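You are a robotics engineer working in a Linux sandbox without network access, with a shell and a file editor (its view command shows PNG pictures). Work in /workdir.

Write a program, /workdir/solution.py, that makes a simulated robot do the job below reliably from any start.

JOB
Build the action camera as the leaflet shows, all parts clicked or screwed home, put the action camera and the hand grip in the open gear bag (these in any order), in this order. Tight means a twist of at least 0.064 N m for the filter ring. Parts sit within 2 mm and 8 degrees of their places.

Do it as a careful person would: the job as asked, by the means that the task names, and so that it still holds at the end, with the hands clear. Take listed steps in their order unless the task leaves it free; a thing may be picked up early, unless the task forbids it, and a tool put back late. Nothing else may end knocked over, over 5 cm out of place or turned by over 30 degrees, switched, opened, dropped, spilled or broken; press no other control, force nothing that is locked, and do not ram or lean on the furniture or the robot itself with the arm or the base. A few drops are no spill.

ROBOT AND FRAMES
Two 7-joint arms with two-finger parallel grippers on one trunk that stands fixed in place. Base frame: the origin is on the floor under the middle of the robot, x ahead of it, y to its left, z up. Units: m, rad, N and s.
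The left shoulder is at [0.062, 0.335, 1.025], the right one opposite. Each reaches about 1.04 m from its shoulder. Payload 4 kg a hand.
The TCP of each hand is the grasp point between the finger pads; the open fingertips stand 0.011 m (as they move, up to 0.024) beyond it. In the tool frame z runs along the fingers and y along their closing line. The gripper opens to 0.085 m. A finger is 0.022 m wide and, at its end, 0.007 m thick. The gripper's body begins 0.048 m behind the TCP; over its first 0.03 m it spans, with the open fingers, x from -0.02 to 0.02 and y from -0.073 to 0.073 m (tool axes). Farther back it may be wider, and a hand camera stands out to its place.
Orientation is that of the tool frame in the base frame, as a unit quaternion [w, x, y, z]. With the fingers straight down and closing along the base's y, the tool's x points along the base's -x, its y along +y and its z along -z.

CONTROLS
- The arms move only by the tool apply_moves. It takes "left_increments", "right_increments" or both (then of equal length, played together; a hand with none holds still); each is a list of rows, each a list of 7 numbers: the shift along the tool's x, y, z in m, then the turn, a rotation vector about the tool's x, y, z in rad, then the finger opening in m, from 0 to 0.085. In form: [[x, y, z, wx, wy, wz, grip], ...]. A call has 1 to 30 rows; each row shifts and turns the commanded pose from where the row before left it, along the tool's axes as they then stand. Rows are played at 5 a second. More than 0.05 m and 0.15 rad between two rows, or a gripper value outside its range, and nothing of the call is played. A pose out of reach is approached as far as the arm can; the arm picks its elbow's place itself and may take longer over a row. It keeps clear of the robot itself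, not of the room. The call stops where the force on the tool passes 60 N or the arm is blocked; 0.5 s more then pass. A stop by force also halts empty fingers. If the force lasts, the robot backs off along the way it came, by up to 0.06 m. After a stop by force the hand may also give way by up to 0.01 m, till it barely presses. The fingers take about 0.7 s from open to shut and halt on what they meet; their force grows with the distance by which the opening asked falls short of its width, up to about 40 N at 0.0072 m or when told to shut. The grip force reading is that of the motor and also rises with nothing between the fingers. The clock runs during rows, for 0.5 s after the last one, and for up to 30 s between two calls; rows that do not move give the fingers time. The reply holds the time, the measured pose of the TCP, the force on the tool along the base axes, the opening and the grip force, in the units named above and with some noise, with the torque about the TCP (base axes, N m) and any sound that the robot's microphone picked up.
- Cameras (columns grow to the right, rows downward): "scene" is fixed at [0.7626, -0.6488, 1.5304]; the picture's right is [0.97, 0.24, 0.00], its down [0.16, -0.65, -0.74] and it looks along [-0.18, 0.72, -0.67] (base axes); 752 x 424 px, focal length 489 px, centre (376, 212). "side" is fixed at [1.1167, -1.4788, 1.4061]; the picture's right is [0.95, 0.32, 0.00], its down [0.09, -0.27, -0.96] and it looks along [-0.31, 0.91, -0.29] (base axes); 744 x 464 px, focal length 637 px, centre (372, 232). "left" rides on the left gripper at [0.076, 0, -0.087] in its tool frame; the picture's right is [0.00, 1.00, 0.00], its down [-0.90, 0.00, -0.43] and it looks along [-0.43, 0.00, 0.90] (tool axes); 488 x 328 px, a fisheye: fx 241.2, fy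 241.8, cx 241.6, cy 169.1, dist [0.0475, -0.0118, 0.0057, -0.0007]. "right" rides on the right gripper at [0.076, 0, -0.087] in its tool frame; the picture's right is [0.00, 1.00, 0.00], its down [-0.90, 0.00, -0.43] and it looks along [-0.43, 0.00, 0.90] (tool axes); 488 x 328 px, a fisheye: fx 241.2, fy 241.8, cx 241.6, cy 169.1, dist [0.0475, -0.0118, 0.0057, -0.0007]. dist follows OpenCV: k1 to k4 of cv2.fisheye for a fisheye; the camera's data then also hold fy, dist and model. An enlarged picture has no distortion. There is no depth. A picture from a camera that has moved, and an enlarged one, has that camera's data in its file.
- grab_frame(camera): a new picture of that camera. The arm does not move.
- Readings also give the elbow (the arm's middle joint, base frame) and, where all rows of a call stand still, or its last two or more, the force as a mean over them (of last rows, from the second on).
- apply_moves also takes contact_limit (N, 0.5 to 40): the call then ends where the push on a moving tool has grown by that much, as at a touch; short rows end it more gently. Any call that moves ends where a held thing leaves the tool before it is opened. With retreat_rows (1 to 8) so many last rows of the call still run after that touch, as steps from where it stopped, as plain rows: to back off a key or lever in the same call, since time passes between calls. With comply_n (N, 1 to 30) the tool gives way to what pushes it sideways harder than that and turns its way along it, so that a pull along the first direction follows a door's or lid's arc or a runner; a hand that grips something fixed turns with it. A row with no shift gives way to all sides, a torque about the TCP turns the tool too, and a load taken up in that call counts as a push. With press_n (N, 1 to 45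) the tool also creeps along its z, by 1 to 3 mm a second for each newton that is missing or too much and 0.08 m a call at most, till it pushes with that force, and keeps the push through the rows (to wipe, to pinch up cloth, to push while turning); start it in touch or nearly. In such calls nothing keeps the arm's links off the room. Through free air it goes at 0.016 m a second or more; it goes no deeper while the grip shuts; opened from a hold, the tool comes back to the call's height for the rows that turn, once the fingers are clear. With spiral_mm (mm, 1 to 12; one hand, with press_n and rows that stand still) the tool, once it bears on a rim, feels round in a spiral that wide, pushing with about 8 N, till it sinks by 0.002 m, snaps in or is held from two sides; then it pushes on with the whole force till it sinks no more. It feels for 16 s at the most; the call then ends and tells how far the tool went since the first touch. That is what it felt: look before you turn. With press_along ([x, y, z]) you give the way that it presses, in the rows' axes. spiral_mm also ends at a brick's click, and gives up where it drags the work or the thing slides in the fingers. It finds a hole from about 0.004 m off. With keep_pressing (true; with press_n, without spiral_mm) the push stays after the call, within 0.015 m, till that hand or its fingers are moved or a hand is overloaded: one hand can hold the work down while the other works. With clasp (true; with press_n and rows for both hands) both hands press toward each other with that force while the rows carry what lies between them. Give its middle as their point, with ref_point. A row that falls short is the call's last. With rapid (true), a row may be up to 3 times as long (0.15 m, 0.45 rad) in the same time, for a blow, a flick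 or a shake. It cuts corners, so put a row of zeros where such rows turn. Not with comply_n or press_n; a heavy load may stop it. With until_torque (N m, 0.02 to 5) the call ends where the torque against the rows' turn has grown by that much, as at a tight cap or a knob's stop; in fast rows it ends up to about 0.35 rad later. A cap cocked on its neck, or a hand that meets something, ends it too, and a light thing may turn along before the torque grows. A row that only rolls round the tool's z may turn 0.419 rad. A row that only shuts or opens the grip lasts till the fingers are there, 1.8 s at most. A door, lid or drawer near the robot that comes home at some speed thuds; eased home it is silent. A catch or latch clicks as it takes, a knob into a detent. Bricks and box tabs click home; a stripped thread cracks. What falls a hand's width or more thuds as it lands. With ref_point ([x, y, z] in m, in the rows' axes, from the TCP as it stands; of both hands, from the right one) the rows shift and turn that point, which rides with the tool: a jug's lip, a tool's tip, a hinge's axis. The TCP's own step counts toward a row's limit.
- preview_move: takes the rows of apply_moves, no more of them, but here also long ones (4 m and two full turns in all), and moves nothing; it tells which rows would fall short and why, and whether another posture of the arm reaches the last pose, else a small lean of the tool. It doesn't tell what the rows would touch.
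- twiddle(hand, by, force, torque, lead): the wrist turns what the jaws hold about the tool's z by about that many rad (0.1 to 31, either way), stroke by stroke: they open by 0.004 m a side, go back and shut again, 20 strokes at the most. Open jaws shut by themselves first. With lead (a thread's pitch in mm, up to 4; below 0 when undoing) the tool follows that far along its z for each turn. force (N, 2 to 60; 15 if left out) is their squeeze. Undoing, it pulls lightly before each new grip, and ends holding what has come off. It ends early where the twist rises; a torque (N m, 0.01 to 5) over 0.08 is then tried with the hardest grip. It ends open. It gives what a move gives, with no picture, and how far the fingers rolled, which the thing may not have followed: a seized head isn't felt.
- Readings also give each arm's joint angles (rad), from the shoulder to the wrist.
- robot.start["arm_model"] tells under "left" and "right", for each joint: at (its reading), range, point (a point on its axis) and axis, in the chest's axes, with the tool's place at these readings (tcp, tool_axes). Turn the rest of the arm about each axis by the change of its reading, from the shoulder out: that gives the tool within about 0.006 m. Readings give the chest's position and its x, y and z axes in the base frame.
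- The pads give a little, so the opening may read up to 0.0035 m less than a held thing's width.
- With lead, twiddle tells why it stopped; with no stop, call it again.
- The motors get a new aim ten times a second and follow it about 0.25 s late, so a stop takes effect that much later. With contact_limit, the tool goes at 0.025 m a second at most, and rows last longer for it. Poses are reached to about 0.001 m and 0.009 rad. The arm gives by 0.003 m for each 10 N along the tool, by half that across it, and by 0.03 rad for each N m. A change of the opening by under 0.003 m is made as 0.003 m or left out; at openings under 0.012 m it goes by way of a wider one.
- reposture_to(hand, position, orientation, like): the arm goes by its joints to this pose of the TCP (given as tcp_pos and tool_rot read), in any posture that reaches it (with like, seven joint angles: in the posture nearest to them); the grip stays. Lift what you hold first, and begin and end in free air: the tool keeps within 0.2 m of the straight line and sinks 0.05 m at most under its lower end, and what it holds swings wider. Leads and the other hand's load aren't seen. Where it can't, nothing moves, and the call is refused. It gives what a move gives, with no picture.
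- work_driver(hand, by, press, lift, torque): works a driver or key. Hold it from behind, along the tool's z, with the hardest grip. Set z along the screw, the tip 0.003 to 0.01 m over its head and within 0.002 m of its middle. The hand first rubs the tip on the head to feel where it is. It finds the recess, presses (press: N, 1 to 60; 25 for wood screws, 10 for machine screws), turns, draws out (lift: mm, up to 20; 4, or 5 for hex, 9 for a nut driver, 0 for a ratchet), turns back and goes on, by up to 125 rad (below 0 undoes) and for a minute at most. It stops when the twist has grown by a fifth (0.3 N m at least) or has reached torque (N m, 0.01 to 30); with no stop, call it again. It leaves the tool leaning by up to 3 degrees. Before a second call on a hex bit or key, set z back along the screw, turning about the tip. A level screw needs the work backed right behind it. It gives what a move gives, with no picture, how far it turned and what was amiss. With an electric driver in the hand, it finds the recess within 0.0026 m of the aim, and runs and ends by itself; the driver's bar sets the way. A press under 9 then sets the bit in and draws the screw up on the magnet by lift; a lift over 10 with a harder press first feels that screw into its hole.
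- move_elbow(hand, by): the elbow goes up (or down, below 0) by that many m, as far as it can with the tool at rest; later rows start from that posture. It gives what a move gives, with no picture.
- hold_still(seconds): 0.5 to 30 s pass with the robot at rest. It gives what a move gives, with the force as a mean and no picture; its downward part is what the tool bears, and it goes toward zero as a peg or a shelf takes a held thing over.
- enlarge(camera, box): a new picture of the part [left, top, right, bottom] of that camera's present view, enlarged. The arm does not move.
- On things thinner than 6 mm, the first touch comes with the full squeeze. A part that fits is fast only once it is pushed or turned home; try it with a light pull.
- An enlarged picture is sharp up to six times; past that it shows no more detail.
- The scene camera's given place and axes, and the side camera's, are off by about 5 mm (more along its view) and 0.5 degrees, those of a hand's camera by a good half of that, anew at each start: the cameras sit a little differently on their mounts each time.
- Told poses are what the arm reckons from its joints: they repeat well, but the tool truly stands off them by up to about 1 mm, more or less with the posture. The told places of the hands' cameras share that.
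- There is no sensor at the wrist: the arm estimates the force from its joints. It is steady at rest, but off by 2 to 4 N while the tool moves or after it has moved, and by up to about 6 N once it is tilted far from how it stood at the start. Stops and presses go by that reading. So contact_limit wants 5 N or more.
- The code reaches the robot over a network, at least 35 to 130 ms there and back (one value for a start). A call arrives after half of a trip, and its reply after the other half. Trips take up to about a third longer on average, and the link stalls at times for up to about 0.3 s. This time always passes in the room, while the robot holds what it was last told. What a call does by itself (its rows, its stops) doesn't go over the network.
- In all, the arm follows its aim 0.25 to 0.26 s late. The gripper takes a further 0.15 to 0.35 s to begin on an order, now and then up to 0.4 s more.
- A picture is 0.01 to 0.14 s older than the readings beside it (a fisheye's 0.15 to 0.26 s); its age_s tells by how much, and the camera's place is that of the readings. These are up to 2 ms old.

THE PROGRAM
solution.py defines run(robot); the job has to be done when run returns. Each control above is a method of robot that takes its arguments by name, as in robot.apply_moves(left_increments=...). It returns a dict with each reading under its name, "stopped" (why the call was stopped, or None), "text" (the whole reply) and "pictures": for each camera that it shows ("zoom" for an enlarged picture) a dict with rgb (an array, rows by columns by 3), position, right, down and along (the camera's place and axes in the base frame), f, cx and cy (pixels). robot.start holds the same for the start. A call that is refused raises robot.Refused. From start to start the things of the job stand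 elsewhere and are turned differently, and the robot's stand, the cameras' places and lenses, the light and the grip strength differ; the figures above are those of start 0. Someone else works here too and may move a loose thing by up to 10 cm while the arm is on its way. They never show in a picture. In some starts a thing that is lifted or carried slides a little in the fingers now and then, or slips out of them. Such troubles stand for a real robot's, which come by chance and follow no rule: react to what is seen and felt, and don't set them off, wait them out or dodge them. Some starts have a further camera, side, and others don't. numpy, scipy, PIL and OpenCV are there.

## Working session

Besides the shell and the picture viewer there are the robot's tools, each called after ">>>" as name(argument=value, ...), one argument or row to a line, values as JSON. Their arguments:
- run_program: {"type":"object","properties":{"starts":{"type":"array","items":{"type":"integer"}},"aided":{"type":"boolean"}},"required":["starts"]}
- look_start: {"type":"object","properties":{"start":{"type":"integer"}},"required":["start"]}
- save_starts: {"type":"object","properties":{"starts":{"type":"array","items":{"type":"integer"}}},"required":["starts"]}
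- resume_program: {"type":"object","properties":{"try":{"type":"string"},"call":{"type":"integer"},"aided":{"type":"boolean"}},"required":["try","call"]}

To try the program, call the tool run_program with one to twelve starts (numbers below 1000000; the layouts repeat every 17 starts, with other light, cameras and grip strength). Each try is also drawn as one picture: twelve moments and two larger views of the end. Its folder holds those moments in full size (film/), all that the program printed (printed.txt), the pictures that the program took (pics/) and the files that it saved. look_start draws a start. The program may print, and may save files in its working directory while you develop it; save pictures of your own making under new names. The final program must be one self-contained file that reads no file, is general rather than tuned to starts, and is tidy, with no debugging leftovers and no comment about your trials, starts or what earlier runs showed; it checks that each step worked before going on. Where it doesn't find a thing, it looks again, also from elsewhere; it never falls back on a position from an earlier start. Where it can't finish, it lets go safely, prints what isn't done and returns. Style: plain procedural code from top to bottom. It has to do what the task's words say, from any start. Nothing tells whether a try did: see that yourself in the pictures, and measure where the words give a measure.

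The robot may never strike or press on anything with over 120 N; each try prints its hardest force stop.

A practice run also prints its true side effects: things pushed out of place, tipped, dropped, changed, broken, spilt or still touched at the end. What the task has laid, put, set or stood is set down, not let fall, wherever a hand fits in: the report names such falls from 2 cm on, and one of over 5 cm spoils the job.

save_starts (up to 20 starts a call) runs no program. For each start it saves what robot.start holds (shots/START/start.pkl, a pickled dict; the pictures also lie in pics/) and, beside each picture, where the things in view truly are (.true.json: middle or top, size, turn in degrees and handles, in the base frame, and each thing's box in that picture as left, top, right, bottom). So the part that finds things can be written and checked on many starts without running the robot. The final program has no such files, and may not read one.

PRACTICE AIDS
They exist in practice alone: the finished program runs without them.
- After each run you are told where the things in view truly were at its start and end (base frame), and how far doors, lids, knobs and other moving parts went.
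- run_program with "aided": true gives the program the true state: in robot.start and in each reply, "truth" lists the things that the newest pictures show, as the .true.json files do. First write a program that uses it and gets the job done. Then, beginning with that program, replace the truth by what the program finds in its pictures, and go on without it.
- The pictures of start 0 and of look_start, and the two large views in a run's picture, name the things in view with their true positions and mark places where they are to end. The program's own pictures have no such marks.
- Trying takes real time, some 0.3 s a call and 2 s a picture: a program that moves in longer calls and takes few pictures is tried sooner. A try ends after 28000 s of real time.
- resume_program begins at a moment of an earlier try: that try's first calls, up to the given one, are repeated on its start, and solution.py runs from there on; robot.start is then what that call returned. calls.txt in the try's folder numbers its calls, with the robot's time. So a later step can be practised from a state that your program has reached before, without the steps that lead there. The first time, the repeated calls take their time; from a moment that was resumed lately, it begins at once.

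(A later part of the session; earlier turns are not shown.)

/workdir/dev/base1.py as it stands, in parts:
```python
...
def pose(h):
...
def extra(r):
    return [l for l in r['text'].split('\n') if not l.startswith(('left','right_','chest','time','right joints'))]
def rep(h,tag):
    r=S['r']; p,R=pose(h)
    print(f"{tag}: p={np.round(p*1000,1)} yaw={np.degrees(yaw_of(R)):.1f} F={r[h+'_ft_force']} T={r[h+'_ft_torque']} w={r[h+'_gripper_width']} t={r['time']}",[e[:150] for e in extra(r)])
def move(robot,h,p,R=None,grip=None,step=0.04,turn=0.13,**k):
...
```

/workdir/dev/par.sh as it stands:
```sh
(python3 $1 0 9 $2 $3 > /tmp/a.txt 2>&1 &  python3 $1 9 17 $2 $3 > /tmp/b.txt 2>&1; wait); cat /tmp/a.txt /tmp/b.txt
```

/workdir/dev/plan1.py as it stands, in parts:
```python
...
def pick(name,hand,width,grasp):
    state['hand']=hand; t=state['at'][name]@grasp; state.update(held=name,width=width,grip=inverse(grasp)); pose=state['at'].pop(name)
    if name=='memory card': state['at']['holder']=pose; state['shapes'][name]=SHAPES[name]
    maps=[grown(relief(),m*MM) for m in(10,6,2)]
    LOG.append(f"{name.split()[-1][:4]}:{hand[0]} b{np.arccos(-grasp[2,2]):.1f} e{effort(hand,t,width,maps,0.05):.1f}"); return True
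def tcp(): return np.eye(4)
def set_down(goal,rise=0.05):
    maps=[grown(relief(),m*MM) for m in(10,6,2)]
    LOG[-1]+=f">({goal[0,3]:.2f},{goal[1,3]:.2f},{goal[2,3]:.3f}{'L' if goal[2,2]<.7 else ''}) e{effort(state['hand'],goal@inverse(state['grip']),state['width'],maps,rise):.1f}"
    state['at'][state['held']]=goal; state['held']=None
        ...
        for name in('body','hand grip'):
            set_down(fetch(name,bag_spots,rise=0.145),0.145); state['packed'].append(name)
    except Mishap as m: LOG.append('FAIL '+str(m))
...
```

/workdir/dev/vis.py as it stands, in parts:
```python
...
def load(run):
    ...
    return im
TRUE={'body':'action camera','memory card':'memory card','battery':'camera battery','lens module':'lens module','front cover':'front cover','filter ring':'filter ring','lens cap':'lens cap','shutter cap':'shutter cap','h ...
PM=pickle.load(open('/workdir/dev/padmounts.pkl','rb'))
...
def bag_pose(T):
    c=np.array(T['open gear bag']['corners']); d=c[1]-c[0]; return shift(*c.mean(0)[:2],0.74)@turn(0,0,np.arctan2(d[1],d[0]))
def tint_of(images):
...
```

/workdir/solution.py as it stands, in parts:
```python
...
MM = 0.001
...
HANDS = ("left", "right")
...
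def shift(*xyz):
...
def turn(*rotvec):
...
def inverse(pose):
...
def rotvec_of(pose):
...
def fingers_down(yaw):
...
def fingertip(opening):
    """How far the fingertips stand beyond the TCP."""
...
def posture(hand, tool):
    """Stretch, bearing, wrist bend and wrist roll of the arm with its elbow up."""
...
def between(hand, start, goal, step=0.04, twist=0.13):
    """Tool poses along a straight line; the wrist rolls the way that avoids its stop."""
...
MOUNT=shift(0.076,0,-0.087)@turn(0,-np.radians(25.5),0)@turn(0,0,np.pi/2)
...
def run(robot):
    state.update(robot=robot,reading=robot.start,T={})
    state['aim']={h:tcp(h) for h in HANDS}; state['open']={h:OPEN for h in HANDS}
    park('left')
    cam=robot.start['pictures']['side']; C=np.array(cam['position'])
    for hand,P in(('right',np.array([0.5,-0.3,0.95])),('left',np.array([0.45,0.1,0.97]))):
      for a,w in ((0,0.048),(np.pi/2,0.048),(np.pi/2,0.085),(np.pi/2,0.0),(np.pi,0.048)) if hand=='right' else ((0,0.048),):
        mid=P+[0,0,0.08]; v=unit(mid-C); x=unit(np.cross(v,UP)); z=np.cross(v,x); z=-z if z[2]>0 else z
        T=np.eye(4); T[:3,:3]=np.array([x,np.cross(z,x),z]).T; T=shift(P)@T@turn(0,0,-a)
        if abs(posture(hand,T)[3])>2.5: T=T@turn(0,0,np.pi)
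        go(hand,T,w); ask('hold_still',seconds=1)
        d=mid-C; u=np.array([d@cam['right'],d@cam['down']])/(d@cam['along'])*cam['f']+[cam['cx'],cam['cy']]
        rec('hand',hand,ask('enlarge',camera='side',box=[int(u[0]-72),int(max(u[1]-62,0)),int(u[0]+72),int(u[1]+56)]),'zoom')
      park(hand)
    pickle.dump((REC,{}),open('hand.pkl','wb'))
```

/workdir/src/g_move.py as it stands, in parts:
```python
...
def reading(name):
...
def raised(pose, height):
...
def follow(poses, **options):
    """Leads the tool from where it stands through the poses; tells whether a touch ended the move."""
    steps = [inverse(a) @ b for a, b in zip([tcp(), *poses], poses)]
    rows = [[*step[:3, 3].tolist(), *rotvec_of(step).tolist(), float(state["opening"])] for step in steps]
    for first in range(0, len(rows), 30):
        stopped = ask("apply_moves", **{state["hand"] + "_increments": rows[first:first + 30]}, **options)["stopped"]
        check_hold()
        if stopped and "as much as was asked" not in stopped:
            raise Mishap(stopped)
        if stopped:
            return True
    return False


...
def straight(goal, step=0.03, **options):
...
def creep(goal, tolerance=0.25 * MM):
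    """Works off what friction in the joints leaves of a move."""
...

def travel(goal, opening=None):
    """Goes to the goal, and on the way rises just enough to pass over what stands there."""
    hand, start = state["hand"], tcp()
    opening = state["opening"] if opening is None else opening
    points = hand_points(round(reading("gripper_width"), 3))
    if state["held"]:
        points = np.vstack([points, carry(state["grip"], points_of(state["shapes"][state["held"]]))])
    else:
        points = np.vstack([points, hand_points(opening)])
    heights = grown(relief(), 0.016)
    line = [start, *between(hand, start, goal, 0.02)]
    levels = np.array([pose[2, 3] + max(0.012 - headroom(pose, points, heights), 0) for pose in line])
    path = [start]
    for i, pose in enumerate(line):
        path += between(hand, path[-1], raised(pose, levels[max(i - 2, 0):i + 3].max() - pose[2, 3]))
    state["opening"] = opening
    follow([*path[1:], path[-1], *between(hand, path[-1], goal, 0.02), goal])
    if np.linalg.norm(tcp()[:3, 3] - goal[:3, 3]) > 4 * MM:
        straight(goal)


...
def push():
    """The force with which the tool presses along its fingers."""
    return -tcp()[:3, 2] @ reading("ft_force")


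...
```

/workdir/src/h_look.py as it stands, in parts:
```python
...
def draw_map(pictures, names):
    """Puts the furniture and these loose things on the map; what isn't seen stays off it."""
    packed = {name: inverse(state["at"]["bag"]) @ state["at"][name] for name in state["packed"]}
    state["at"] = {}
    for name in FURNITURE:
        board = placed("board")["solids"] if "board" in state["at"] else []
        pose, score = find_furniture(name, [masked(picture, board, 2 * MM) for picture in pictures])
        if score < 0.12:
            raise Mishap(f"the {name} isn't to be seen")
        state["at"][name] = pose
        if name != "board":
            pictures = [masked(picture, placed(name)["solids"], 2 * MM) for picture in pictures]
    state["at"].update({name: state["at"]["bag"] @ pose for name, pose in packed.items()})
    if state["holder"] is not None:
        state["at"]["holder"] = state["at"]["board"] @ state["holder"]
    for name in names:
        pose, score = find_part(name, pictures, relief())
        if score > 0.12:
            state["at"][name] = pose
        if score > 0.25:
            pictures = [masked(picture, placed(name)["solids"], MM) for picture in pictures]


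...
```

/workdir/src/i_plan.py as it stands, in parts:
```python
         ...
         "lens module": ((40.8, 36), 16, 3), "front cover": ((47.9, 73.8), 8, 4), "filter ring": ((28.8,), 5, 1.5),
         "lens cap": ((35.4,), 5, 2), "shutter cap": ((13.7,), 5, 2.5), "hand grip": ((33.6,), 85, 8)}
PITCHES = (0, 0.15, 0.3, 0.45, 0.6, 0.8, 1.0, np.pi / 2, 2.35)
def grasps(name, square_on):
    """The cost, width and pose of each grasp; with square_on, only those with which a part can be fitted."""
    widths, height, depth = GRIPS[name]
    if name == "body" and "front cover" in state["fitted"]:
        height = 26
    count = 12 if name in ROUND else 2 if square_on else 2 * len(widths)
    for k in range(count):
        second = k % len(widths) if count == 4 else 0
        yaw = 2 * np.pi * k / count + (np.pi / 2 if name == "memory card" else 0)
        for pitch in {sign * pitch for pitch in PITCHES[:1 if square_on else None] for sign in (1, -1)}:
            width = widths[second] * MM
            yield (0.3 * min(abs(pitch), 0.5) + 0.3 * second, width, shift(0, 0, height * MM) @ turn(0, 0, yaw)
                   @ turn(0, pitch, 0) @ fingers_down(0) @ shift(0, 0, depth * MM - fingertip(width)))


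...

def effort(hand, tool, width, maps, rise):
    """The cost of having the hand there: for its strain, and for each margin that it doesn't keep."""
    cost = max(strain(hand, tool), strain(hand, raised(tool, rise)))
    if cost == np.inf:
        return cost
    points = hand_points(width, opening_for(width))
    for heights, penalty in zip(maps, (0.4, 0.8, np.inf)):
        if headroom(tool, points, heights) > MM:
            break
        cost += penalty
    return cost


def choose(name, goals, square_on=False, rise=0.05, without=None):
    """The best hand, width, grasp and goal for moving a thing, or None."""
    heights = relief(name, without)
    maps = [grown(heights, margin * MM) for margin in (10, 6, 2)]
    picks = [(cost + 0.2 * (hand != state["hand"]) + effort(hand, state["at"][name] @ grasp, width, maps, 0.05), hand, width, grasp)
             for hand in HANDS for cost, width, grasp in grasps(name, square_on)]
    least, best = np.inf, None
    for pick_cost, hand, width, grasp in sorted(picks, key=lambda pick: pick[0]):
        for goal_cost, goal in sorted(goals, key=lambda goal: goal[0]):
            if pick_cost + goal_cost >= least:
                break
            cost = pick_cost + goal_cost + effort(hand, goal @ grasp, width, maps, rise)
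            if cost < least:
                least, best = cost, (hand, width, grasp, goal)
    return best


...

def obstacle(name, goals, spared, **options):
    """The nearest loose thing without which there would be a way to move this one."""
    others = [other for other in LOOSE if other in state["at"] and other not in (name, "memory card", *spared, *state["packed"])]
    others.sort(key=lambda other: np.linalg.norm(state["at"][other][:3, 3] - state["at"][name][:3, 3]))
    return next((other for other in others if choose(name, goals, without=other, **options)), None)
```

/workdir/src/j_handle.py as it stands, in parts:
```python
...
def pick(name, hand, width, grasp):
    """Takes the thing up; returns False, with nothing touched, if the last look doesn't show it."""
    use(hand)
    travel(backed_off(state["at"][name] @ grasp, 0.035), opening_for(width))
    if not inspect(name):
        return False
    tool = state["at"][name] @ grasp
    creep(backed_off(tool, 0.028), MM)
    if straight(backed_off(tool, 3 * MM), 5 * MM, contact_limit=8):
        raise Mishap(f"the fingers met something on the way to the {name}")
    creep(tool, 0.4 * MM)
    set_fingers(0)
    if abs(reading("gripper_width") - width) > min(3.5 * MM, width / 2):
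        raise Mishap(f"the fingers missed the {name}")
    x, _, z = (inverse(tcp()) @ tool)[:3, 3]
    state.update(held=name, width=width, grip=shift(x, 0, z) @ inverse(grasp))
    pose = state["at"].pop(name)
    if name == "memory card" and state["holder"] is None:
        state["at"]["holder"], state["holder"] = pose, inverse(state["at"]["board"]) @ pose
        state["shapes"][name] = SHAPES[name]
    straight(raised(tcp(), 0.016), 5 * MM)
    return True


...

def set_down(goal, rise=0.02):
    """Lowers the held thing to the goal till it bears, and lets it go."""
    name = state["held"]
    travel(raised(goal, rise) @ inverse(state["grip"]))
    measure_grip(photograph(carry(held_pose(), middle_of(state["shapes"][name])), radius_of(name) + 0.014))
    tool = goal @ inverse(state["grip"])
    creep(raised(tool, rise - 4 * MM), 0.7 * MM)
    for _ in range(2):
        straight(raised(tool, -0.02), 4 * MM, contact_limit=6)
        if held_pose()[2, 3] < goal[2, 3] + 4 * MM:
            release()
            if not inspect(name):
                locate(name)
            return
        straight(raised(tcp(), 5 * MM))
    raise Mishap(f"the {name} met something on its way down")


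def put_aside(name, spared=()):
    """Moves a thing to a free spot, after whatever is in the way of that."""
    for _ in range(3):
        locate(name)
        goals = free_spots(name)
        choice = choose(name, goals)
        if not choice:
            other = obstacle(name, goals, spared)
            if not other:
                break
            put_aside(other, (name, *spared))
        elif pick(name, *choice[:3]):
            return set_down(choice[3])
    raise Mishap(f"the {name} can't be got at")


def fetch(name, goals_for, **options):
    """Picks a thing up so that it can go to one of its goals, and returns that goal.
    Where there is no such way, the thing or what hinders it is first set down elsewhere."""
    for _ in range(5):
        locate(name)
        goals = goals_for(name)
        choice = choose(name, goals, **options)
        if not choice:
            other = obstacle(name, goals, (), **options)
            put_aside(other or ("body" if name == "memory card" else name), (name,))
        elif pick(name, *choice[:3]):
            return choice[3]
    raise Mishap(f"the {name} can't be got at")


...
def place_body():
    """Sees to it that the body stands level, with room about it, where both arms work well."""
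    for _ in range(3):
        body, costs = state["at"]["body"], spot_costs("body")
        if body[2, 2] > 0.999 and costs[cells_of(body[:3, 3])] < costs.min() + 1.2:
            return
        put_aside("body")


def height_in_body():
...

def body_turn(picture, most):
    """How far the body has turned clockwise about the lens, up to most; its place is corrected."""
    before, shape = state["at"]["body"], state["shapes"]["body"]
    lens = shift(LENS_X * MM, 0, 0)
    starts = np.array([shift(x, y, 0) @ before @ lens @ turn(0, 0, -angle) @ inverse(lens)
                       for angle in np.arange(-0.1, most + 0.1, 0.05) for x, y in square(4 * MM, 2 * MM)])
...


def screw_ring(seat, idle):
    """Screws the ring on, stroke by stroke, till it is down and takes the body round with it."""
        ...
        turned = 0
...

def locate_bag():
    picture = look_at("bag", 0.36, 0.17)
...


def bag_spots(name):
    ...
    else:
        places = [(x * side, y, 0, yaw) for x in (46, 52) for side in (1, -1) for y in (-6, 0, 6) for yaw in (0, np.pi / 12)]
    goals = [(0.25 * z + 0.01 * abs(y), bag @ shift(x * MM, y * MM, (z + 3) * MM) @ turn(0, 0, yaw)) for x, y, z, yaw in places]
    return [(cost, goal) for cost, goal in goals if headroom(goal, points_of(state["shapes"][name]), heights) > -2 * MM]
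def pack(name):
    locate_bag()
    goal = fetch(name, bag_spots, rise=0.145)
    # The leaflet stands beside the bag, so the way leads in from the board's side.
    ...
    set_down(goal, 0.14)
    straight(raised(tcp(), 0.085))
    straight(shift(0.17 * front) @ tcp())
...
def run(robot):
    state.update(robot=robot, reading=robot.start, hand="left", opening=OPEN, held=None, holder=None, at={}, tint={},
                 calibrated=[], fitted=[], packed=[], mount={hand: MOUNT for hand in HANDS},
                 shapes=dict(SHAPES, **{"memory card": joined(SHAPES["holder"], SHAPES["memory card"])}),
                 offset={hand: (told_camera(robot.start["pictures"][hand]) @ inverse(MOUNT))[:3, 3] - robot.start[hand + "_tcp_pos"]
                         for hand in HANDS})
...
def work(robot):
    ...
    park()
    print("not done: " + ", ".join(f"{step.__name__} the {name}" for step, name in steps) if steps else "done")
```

```bash
cd /workdir/src; python3 - <<'E'
def sub(f,*pairs):
    s=open(f).read()
    for a,b in pairs:
        assert a in s,(f,a)
        s=s.replace(a,b)
    open(f,'w').write(s)
sub('i_plan.py',
('"hand grip": ((33.6,), 85, 8)','"hand grip": ((33.6,), 88, 8)'),
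('''            width = widths[second] * MM
            yield (0.3 * min(abs(pitch), 0.5) + 0.3 * second, width, shift(0, 0, height * MM) @ turn(0, 0, yaw)
                   @ turn(0, pitch, 0) @ fingers_down(0) @ shift(0, 0, depth * MM - fingertip(width)))''',
'''            # A slanted finger reaches lower with its corner.
            width, past = widths[second] * MM, (depth - 3 * abs(np.sin(2 * pitch))) * MM
            yield (0.6 * min(abs(pitch), 0.5) + 0.3 * second, width, shift(0, 0, height * MM) @ turn(0, 0, yaw)
                   @ turn(0, pitch, 0) @ fingers_down(0) @ shift(0, 0, past - fingertip(width)))'''),
('def effort(hand, tool, width, maps, rise):','def effort(hand, tool, width, maps):'),
('raised(tool, rise)','raised(tool, 0.04)'),
('square_on=False, rise=0.05, without=None','square_on=False, without=None'),
('width, maps, 0.05), hand','width, maps), hand'),
('width, maps, rise)','width, maps)'),
('def obstacle(name, goals, spared, **options):','def obstacle(name, goals, spared, square_on=False):'),
('choose(name, goals, without=other, **options)','choose(name, goals, square_on, other)'))
sub('j_handle.py',
('def fetch(name, goals_for, **options):','def fetch(name, goals_for, square_on=False):'),
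('choose(name, goals, **options)','choose(name, goals, square_on)'),
('obstacle(name, goals, (), **options)','obstacle(name, goals, (), square_on)'),
(', rise=0.145',''),
('costs.min() + 1.2','costs.min() + (2.5 if state["fitted"] else 0.8)'),
('''    travel(raised(goal, rise) @ inverse(state["grip"]))''','''    travel(within_reach(raised(goal, rise) @ inverse(state["grip"])))'''),
('''    creep(raised(tool, rise - 4 * MM), 0.7 * MM)
    for _ in range(2):
        straight(raised(tool, -0.02), 4 * MM, contact_limit=6)''','''    creep(within_reach(raised(tool, rise - 4 * MM)), 0.7 * MM)
    for _ in range(2):
        if not straight(tool, 5 * MM, contact_limit=6):
            straight(raised(tool, -0.02), 2 * MM, contact_limit=6)'''),
('''    straight(raised(tcp(), 0.085))''','''    straight(within_reach(raised(tcp(), 0.085)))'''),
('''[(x * side, y, 0, yaw) for x in (46, 52) for side in (1, -1) for y in (-6, 0, 6) for yaw in (0, np.pi / 12)]''','''[(x, y, z, 0) for x in (-52, -46, 46, 52) for y in (-12, 0, 12) for z in (0, 4, 8)]'''),
('0.01 * abs(y)','0.02 * abs(y)'))
sub('g_move.py',
('''def travel(goal, opening=None):''','''def within_reach(tool):
    """The pose, leaned toward the shoulder as far as it takes to reach it."""
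    for _ in range(25):
        stretch, bearing, _, _ = posture(state["hand"], tool)
        if stretch < 0.726:
            break
        tool = shift(tool[:3, 3]) @ turn(0.02 * np.sin(bearing), -0.02 * np.cos(bearing), 0) @ shift(-tool[:3, 3]) @ tool
    return tool


def travel(goal, opening=None):'''),
('between(hand, path[-1], raised(pose, levels[max(i - 2, 0):i + 3].max() - pose[2, 3]))','between(hand, path[-1], within_reach(raised(pose, levels[max(i - 2, 0):i + 3].max() - pose[2, 3])))'))
sub('../dev/plan1.py',(',maps,0.05)',',maps)'),(',maps,rise)',',maps)'),(',rise=0.145),0.145)','))'))
E
cd ../dev; export OMP_NUM_THREADS=1; sh par.sh plan1.py | python3 -c "
import sys
for l in sys.stdin:
    p=l.split(' | '); print(p[0].split()[0],' | '.join([q for q in [p[0].split(' ',1)[1]]+p[1:] if '(' in q or 'FAIL' in q]),end='')"
cat > layer.py <<'E'


# ================================================================ development only
import pickle, time, sys, traceback
np.set_printoptions(precision=2, suppress=True, linewidth=200)
DEV = dict(calls=0, pics=0, fits=[], meta=[], truth={}, depth=0)
LOGF = open('log.txt', 'w')
TRUE = {'body': 'action camera', 'battery': 'camera battery'}
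def log(*a):
    print(f"[{DEV['calls']}]" + ' ' * DEV['depth'], *a, file=LOGF, flush=True)
def brief(v):
    if isinstance(v, np.ndarray) and v.shape == (4, 4):
        return f"<{v[0,3]*1e3:.1f},{v[1,3]*1e3:.1f},{v[2,3]*1e3:.1f} y{np.degrees(np.arctan2(v[1,0],v[0,0])):.1f} t{np.degrees(np.arccos(min(abs(v[2,2]),1))):.1f}>"
    if isinstance(v, dict): return f"pic{v.get('n')}"
    if isinstance(v, (list, tuple)): return '[' + ','.join(brief(x) for x in v[:4]) + ']'
    if isinstance(v, (float, np.floating)): return f"{v:.3f}"
    return getattr(v, '__name__', str(v))[:40]
_ask = ask
def ask(method, **arguments):
    DEV['calls'] += 1
    r = _ask(method, **arguments)
    for t in r.get('truth') or []:
        old = DEV['truth'].get(t['name']); DEV['truth'][t['name']] = t
        if old and np.linalg.norm(np.subtract(old['centre'], t['centre'])) > 0.006 and t['name'] != TRUE.get(state['held'], state['held']):
            log('TRUTH moved', t['name'], old['centre'], '->', t['centre'], t.get('yaw'), t.get('tilt'))
    extra = [l[:160] for l in r['text'].split('\n') if l and not l.startswith(('left_', 'right_', 'chest', 'time', 'right joints')) and 'as much as was asked' not in l]
    if method != 'enlarge' and extra: log('TEXT', extra)
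    if 'press_n' in arguments or 'contact_limit' in arguments:
        log('press %s' % arguments['press_n'] if 'press_n' in arguments else 'guard' + (' STOP' if r['stopped'] else ''), brief(tcp()), 'F', reading('ft_force'), 'Tz', reading('ft_torque')[2], 'w', reading('gripper_width'),
            'h %.2f' % height_in_body() if state['held'] and 'body' in state['at'] else '')
    return r
_photograph = photograph
def photograph(*a):
    p = _photograph(*a); DEV['pics'] += 1; p['n'] = DEV['pics']
    DEV['meta'].append(dict({k: p[k] for k in ('n', 'hand', 'tool', 'f', 'centre')}, w=reading('gripper_width'), tint=state['tint'].get(p['hand']), truth=dict(DEV['truth']),
        state={k: (dict(v) if isinstance(v, dict) else list(v) if isinstance(v, list) else v) for k, v in state.items() if k not in ('robot', 'reading')}))
    return p
_refine = refine
def refine(shape, pose, picture, doubt, others=(), expected=None):
    out, share = _refine(shape, pose, picture, doubt, others, expected)
    DEV['fits'].append(dict(n=picture['n'], by=sys._getframe(1).f_code.co_name, shape=shape, pose=out, start=pose, share=share, tool=picture['tool'], blinds=[*picture['blinds'], *others], mount=state['mount'][picture['hand']]))
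    DEV.setdefault('shares', []).append(round(float(share), 2))
    return out, share
def traced(name):
    f = globals()[name]
    def g(*a, **k):
        big = name in ('fit', 'pack', 'survey', 'put_aside', 'insert', 'screw_ring', 'set_down', 'recover', 'pick')
        if name in ('fit', 'pack'):
            pickle.dump(({k: v for k, v in state.items() if k not in ('robot', 'reading')}), open(f"state_{DEV['calls']}.pkl", 'wb'))
        if big: log('>', name, *[brief(x) for x in a]); DEV['depth'] += 1
        DEV['shares'] = []; t0 = time.process_time()
        before = state['grip'] if name == 'measure_grip' else state['at'].get(a[0]) if name == 'measure' else None
        try: r = f(*a, **k)
        except Mishap as m:
            if big: log('MISHAP', m)
            raise
        finally: DEV['depth'] -= big
        note = ''
        if name == 'measure_grip':
            d = state['grip'] @ inverse(before); note = f"d={(state['grip']-before)[:3,3]*1e3} r={np.degrees(rotvec_of(d))}"
        if name == 'measure': note = brief(state['at'][a[0]]) + f" d={(state['at'][a[0]]-before)[:3,3]*1e3}"
        if name == 'locate':
            t = DEV['truth'].get(TRUE.get(a[0], a[0])); note = brief(state['at'][a[0]]) + (f" true {t['centre']} {t['yaw']} {t['tilt']}" if t else '')
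        if name == 'locate_bag': note = brief(state['at']['bag']) + str(DEV['truth'].get('open gear bag', {}).get('centre'))
        if name == 'survey': note = ' '.join(f"{n}{brief(p)}" for n, p in state['at'].items())
        if name == 'calibrate':
            e = inverse(MOUNT) @ state['mount'][state['hand']]; note = f"{e[:3,3]*1e3} {np.degrees(rotvec_of(e))}"
        if name == 'creep':
            e = inverse(tcp()) @ a[0]; log('creep', (e[:3, 3] * 1e3).round(2), np.degrees(rotvec_of(e)).round(2), 'tol', a[1] * 1e3); return r
        if not big or name == 'survey': log(name, *[brief(x) for x in a[:1 if name == 'sits' else 2]], '=', brief(r) if r is not None else '', note, DEV['shares'] or '', f"{time.process_time()-t0:.1f}s")
        return r
    g.__name__ = name; globals()[name] = g
for _n in ('fit', 'pack', 'survey', 'put_aside', 'insert', 'screw_ring', 'set_down', 'recover', 'pick', 'locate', 'locate_bag', 'measure', 'measure_grip', 'sits', 'body_turn', 'calibrate', 'find_part', 'find_furniture', 'creep'): traced(_n)
_run = run
def run(robot):
    try:
        if RESUME:
            state.update(pickle.load(open(RESUME, 'rb')), robot=robot, reading=robot.start)
            robot.start['pictures'] = {h: dict(cx=241.6, cy=169.1, f=241.2, dist=[0.0475], rgb=np.zeros((328, 488, 3))) for h in HANDS}
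            ask('hold_still', seconds=0.5); work(robot)
        else: _run(robot)
    except Exception:
        print(traceback.format_exc()[-1500:])
    finally:
        pickle.dump((DEV['meta'], DEV['fits']), open('fits.pkl', 'wb')); print('calls', DEV['calls'], 'pics', DEV['pics'], 'time', state['reading']['time'], 'cpu %.0f' % time.process_time())
E
cat > build.sh <<'E'
cd /workdir
if [ "$1" = final ]; then cat src/[a-z]_*.py > solution.py; else cat src/[a-z]_*.py dev/layer.py > solution.py; echo "RESUME = '$1'" >> solution.py; fi
python3 -m py_compile solution.py && wc -l solution.py
E
sh build.sh
```

```text
0 body:r b0.0 e0.4>(0.56,-0.01,0.749) e0.0 | modu:l b0.6 e0.2>(0.63,-0.06,0.749) e0.5 | cove:r b0.3 e0.4>(0.65,-0.05,0.749) e0.1 | body:l b0.0 e0.1>(0.65,0.35,0.743) e0.0 | grip:l b0.0 e0.0>(0.62,0.39,0.743) e0.4 5s
1 body:r b0.0 e0.0>(0.52,-0.05,0.749) e0.0 | batt:r b0.8 e0.9>(0.44,0.08,0.749) e0.6 | body:l b0.0 e0.1>(0.62,0.31,0.743) e0.0 | grip:l b0.0 e0.0>(0.58,0.35,0.743) e0.4 4s
2 body:l b0.0 e0.0>(0.71,0.18,0.743) e0.7 | grip:l b0.0 e0.0>(0.71,0.24,0.743) e1.2 2s
3 body:r b0.0 e0.4>(0.51,0.02,0.749) e0.0 | cove:r b0.3 e0.1>(0.62,-0.03,0.749) e0.1 | body:l b0.0 e0.0>(0.69,0.31,0.743) e0.1 | grip:l b0.0 e0.0>(0.65,0.35,0.743) e0.4 5s
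4 body:l b0.0 e0.5>(0.65,0.28,0.743) e0.0 | grip:l b0.0 e0.1>(0.62,0.32,0.743) e0.4 3s
5 body:r b0.0 e0.0>(0.43,-0.01,0.749) e0.0 | body:l b0.0 e0.1>(0.71,0.18,0.743) e0.7 | grip:l b0.0 e0.0>(0.71,0.24,0.743) e1.2 3s
6 body:r b0.0 e0.0>(0.62,-0.05,0.749) e0.0 | cove:r b0.5 e0.3>(0.67,-0.13,0.749) e0.3 | body:l b0.2 e0.8>(0.72,0.28,0.743) e0.5 | grip:l b0.0 e0.0>(0.69,0.32,0.743) e0.7 5s
7 body:l b0.0 e0.0>(0.71,0.18,0.743) e0.7 | grip:l b0.6 e0.9>(0.43,-0.03,0.749) e0.6 | grip:l b0.0 e0.0>(0.71,0.24,0.743) e1.2 3s
8 body:r b0.2 e0.0>(0.61,-0.08,0.749) e0.0 | cove:r b0.5 e0.3>(0.51,0.00,0.749) e0.4 | body:l b0.0 e1.0>(0.72,0.28,0.743) e0.7 | grip:l b0.0 e0.0>(0.69,0.32,0.743) e0.7 5s
9 body:r b0.0 e0.0>(0.57,-0.06,0.749) e0.0 | grip:r b0.0 e0.0>(0.42,0.00,0.749) e0.0 | body:l b0.0 e0.5>(0.65,0.28,0.743) e0.0 | grip:l b0.0 e0.0>(0.62,0.32,0.743) e0.4 4s
10 body:r b0.0 e0.1>(0.47,0.02,0.749) e0.0 | body:l b0.2 e0.1>(0.81,0.18,0.749) e1.4 | grip:l b0.5 e0.4>(0.82,0.13,0.747) e2.6 3s
11 body:r b0.2 e0.4>(0.58,0.00,0.749) e0.0 | grip:l b0.0 e0.0>(0.49,0.08,0.749) e0.0 | batt:l b1.6 e0.6>(0.63,0.04,0.757L) e0.8 | batt:l b1.0 e0.9>(0.63,0.05,0.749) e1.0 | cove:r b0.5 e0.3>(0.69,-0.02,0.749) e0.3 | body:l b0.0 e0.0>(0.72,0.35,0.743) e0.7 | grip:l b0.0 e0.0>(0.69,0.39,0.743) e0.7 6s
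12 body:r b0.0 e0.1>(0.59,-0.13,0.749) e0.0 | body:l b0.0 e1.3>(0.65,0.28,0.743) e0.0 | grip:l b0.0 e0.0>(0.62,0.32,0.743) e0.4 4s
13 body:l b0.0 e1.4>(0.69,0.31,0.743) e0.1 | grip:l b0.0 e0.0>(0.65,0.35,0.743) e0.4 3s
14 body:r b0.0 e0.9>(0.61,-0.08,0.749) e0.0 | grip:r b0.0 e0.0>(0.46,0.04,0.749) e0.0 | body:l b0.0 e1.1>(0.69,0.31,0.743) e0.1 | grip:l b0.0 e0.0>(0.65,0.35,0.743) e0.4 5s
15 body:r b0.0 e0.0>(0.48,-0.03,0.749) e0.0 | body:l b0.0 e0.1>(0.69,0.24,0.743) e0.2 | grip:l b0.0 e0.0>(0.65,0.28,0.743) e0.4 4s
16 body:r b0.0 e0.0>(0.57,-0.04,0.749) e0.0 | body:l b0.0 e0.3>(0.69,0.31,0.743) e0.1 | grip:l b0.0 e0.0>(0.65,0.35,0.743) e0.4 4s
1528 solution.py
```

```bash
cd /workdir; ls; wc -l src/*.py dev/layer.py; cat src/g_move.py
```

```text
__pycache__
dev
pics
runs
shots
solution.py
src
start0
   91 src/a_geom.py
  135 src/b_shapes.py
   82 src/c_parts.py
   90 src/d_fit.py
  124 src/e_search.py
   99 src/f_find.py
  147 src/g_move.py
  229 src/h_look.py
  103 src/i_plan.py
  342 src/j_handle.py
   85 dev/layer.py
 1527 total


# ---------------------------------------------------------------- moving
# One hand works at a time, the other waits aside.

class Mishap(Exception):
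    """A step didn't work out; it calls for a new look and another try."""


def ask(method, **arguments):
    reply = getattr(state["robot"], method)(**arguments)
    if "left_tcp_pos" in reply:
        state["reading"] = reply
    if any(line.startswith("heard") and "snap" in line for line in reply["text"].splitlines()):
        state["snapped"] = True
    return reply


def reading(name):
    return state["reading"][f"{state['hand']}_{name}"]


def tcp():
    return shift(reading("tcp_pos")) @ turn(Rotation.from_quat(np.roll(reading("tool_rot"), -1)).as_rotvec())


def raised(pose, height):
    return shift(0, 0, height) @ pose


def follow(poses, **options):
    """Leads the tool from where it stands through the poses; tells whether a touch ended the move."""
    steps = [inverse(a) @ b for a, b in zip([tcp(), *poses], poses)]
    rows = [[*step[:3, 3].tolist(), *rotvec_of(step).tolist(), float(state["opening"])] for step in steps]
    for first in range(0, len(rows), 30):
        stopped = ask("apply_moves", **{state["hand"] + "_increments": rows[first:first + 30]}, **options)["stopped"]
        check_hold()
        if stopped and "as much as was asked" not in stopped:
            raise Mishap(stopped)
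        if stopped:
            return True
    return False


def check_hold():
    name = state["held"]
    if name and reading("gripper_width") < max(state["width"] - 5 * MM, state["width"] / 2):
        state["held"] = None
        raise Mishap(f"the {name} slipped out of the fingers")


def straight(goal, step=0.03, **options):
    return follow(between(state["hand"], tcp(), goal, step), **options)


def set_fingers(opening):
    state["opening"] = opening
    follow([tcp()])


def creep(goal, tolerance=0.25 * MM):
    """Works off what friction in the joints leaves of a move."""
    for _ in range(6):
        error = inverse(tcp()) @ goal
        if np.linalg.norm(error[:3, 3]) < tolerance and np.linalg.norm(rotvec_of(error)) < 16 * tolerance:
            return
        straight(goal)


def grown(heights, margin):
    size = 2 * int(round(margin / CELL)) + 1
    return cv2.dilate(heights, cv2.getStructuringElement(cv2.MORPH_ELLIPSE, (size, size)))


@cache
def hand_points(*openings):
    return np.vstack([points_of(PALM), *[points_of(fingers_shape(opening)) for opening in openings]])


def headroom(pose, points, heights):
    """How far the lowest of the points stays above the map; below zero where they would strike it."""
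    points = carry(pose, points)
    return (points[:, 2] - heights[cells_of(points)]).min()


def within_reach(tool):
    """The pose, leaned toward the shoulder as far as it takes to reach it."""
    for _ in range(25):
        stretch, bearing, _, _ = posture(state["hand"], tool)
        if stretch < 0.726:
            break
        tool = shift(tool[:3, 3]) @ turn(0.02 * np.sin(bearing), -0.02 * np.cos(bearing), 0) @ shift(-tool[:3, 3]) @ tool
    return tool


def travel(goal, opening=None):
    """Goes to the goal, and on the way rises just enough to pass over what stands there."""
    hand, start = state["hand"], tcp()
    opening = state["opening"] if opening is None else opening
    points = hand_points(round(reading("gripper_width"), 3))
    if state["held"]:
        points = np.vstack([points, carry(state["grip"], points_of(state["shapes"][state["held"]]))])
    else:
        points = np.vstack([points, hand_points(opening)])
    heights = grown(relief(), 0.016)
    line = [start, *between(hand, start, goal, 0.02)]
    levels = np.array([pose[2, 3] + max(0.012 - headroom(pose, points, heights), 0) for pose in line])
    path = [start]
    for i, pose in enumerate(line):
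        path += between(hand, path[-1], within_reach(raised(pose, levels[max(i - 2, 0):i + 3].max() - pose[2, 3])))
    state["opening"] = opening
    follow([*path[1:], path[-1], *between(hand, path[-1], goal, 0.02), goal])
    if np.linalg.norm(tcp()[:3, 3] - goal[:3, 3]) > 4 * MM:
        straight(goal)


def park():
    side = 1 if state["hand"] == "left" else -1
    travel(shift(0.33, 0.4 * side, 1.1) @ fingers_down(np.pi + 0.24 * side), OPEN)


def use(hand):
    if hand != state["hand"]:
        park()
        state["hand"] = hand


def strain(hand, tool):
    """How awkward a pose is for an arm; infinite where it is out of reach."""
    stretch, _, bend, roll = posture(hand, tool)
    lean = np.arccos(np.clip(-tool[2, 2], -1, 1))
    if not (0.3 < stretch < 0.725 and 0.35 < bend < 1.95 and abs(roll) < 2.4 and lean < 1.05):
        return np.inf
    return 15 * max(stretch - 0.63, 0) + 0.05 * roll**2 + lean**2


def push():
    """The force with which the tool presses along its fingers."""
    return -tcp()[:3, 2] @ reading("ft_force")


def ease_off(idle):
    """Backs off till the tool presses no more than it did in free air."""
    for _ in range(6):
        if push() < idle + 2.5:
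            return
        follow([tcp() @ shift(0, 0, -0.3 * MM * (push() - idle))] * 2)
```

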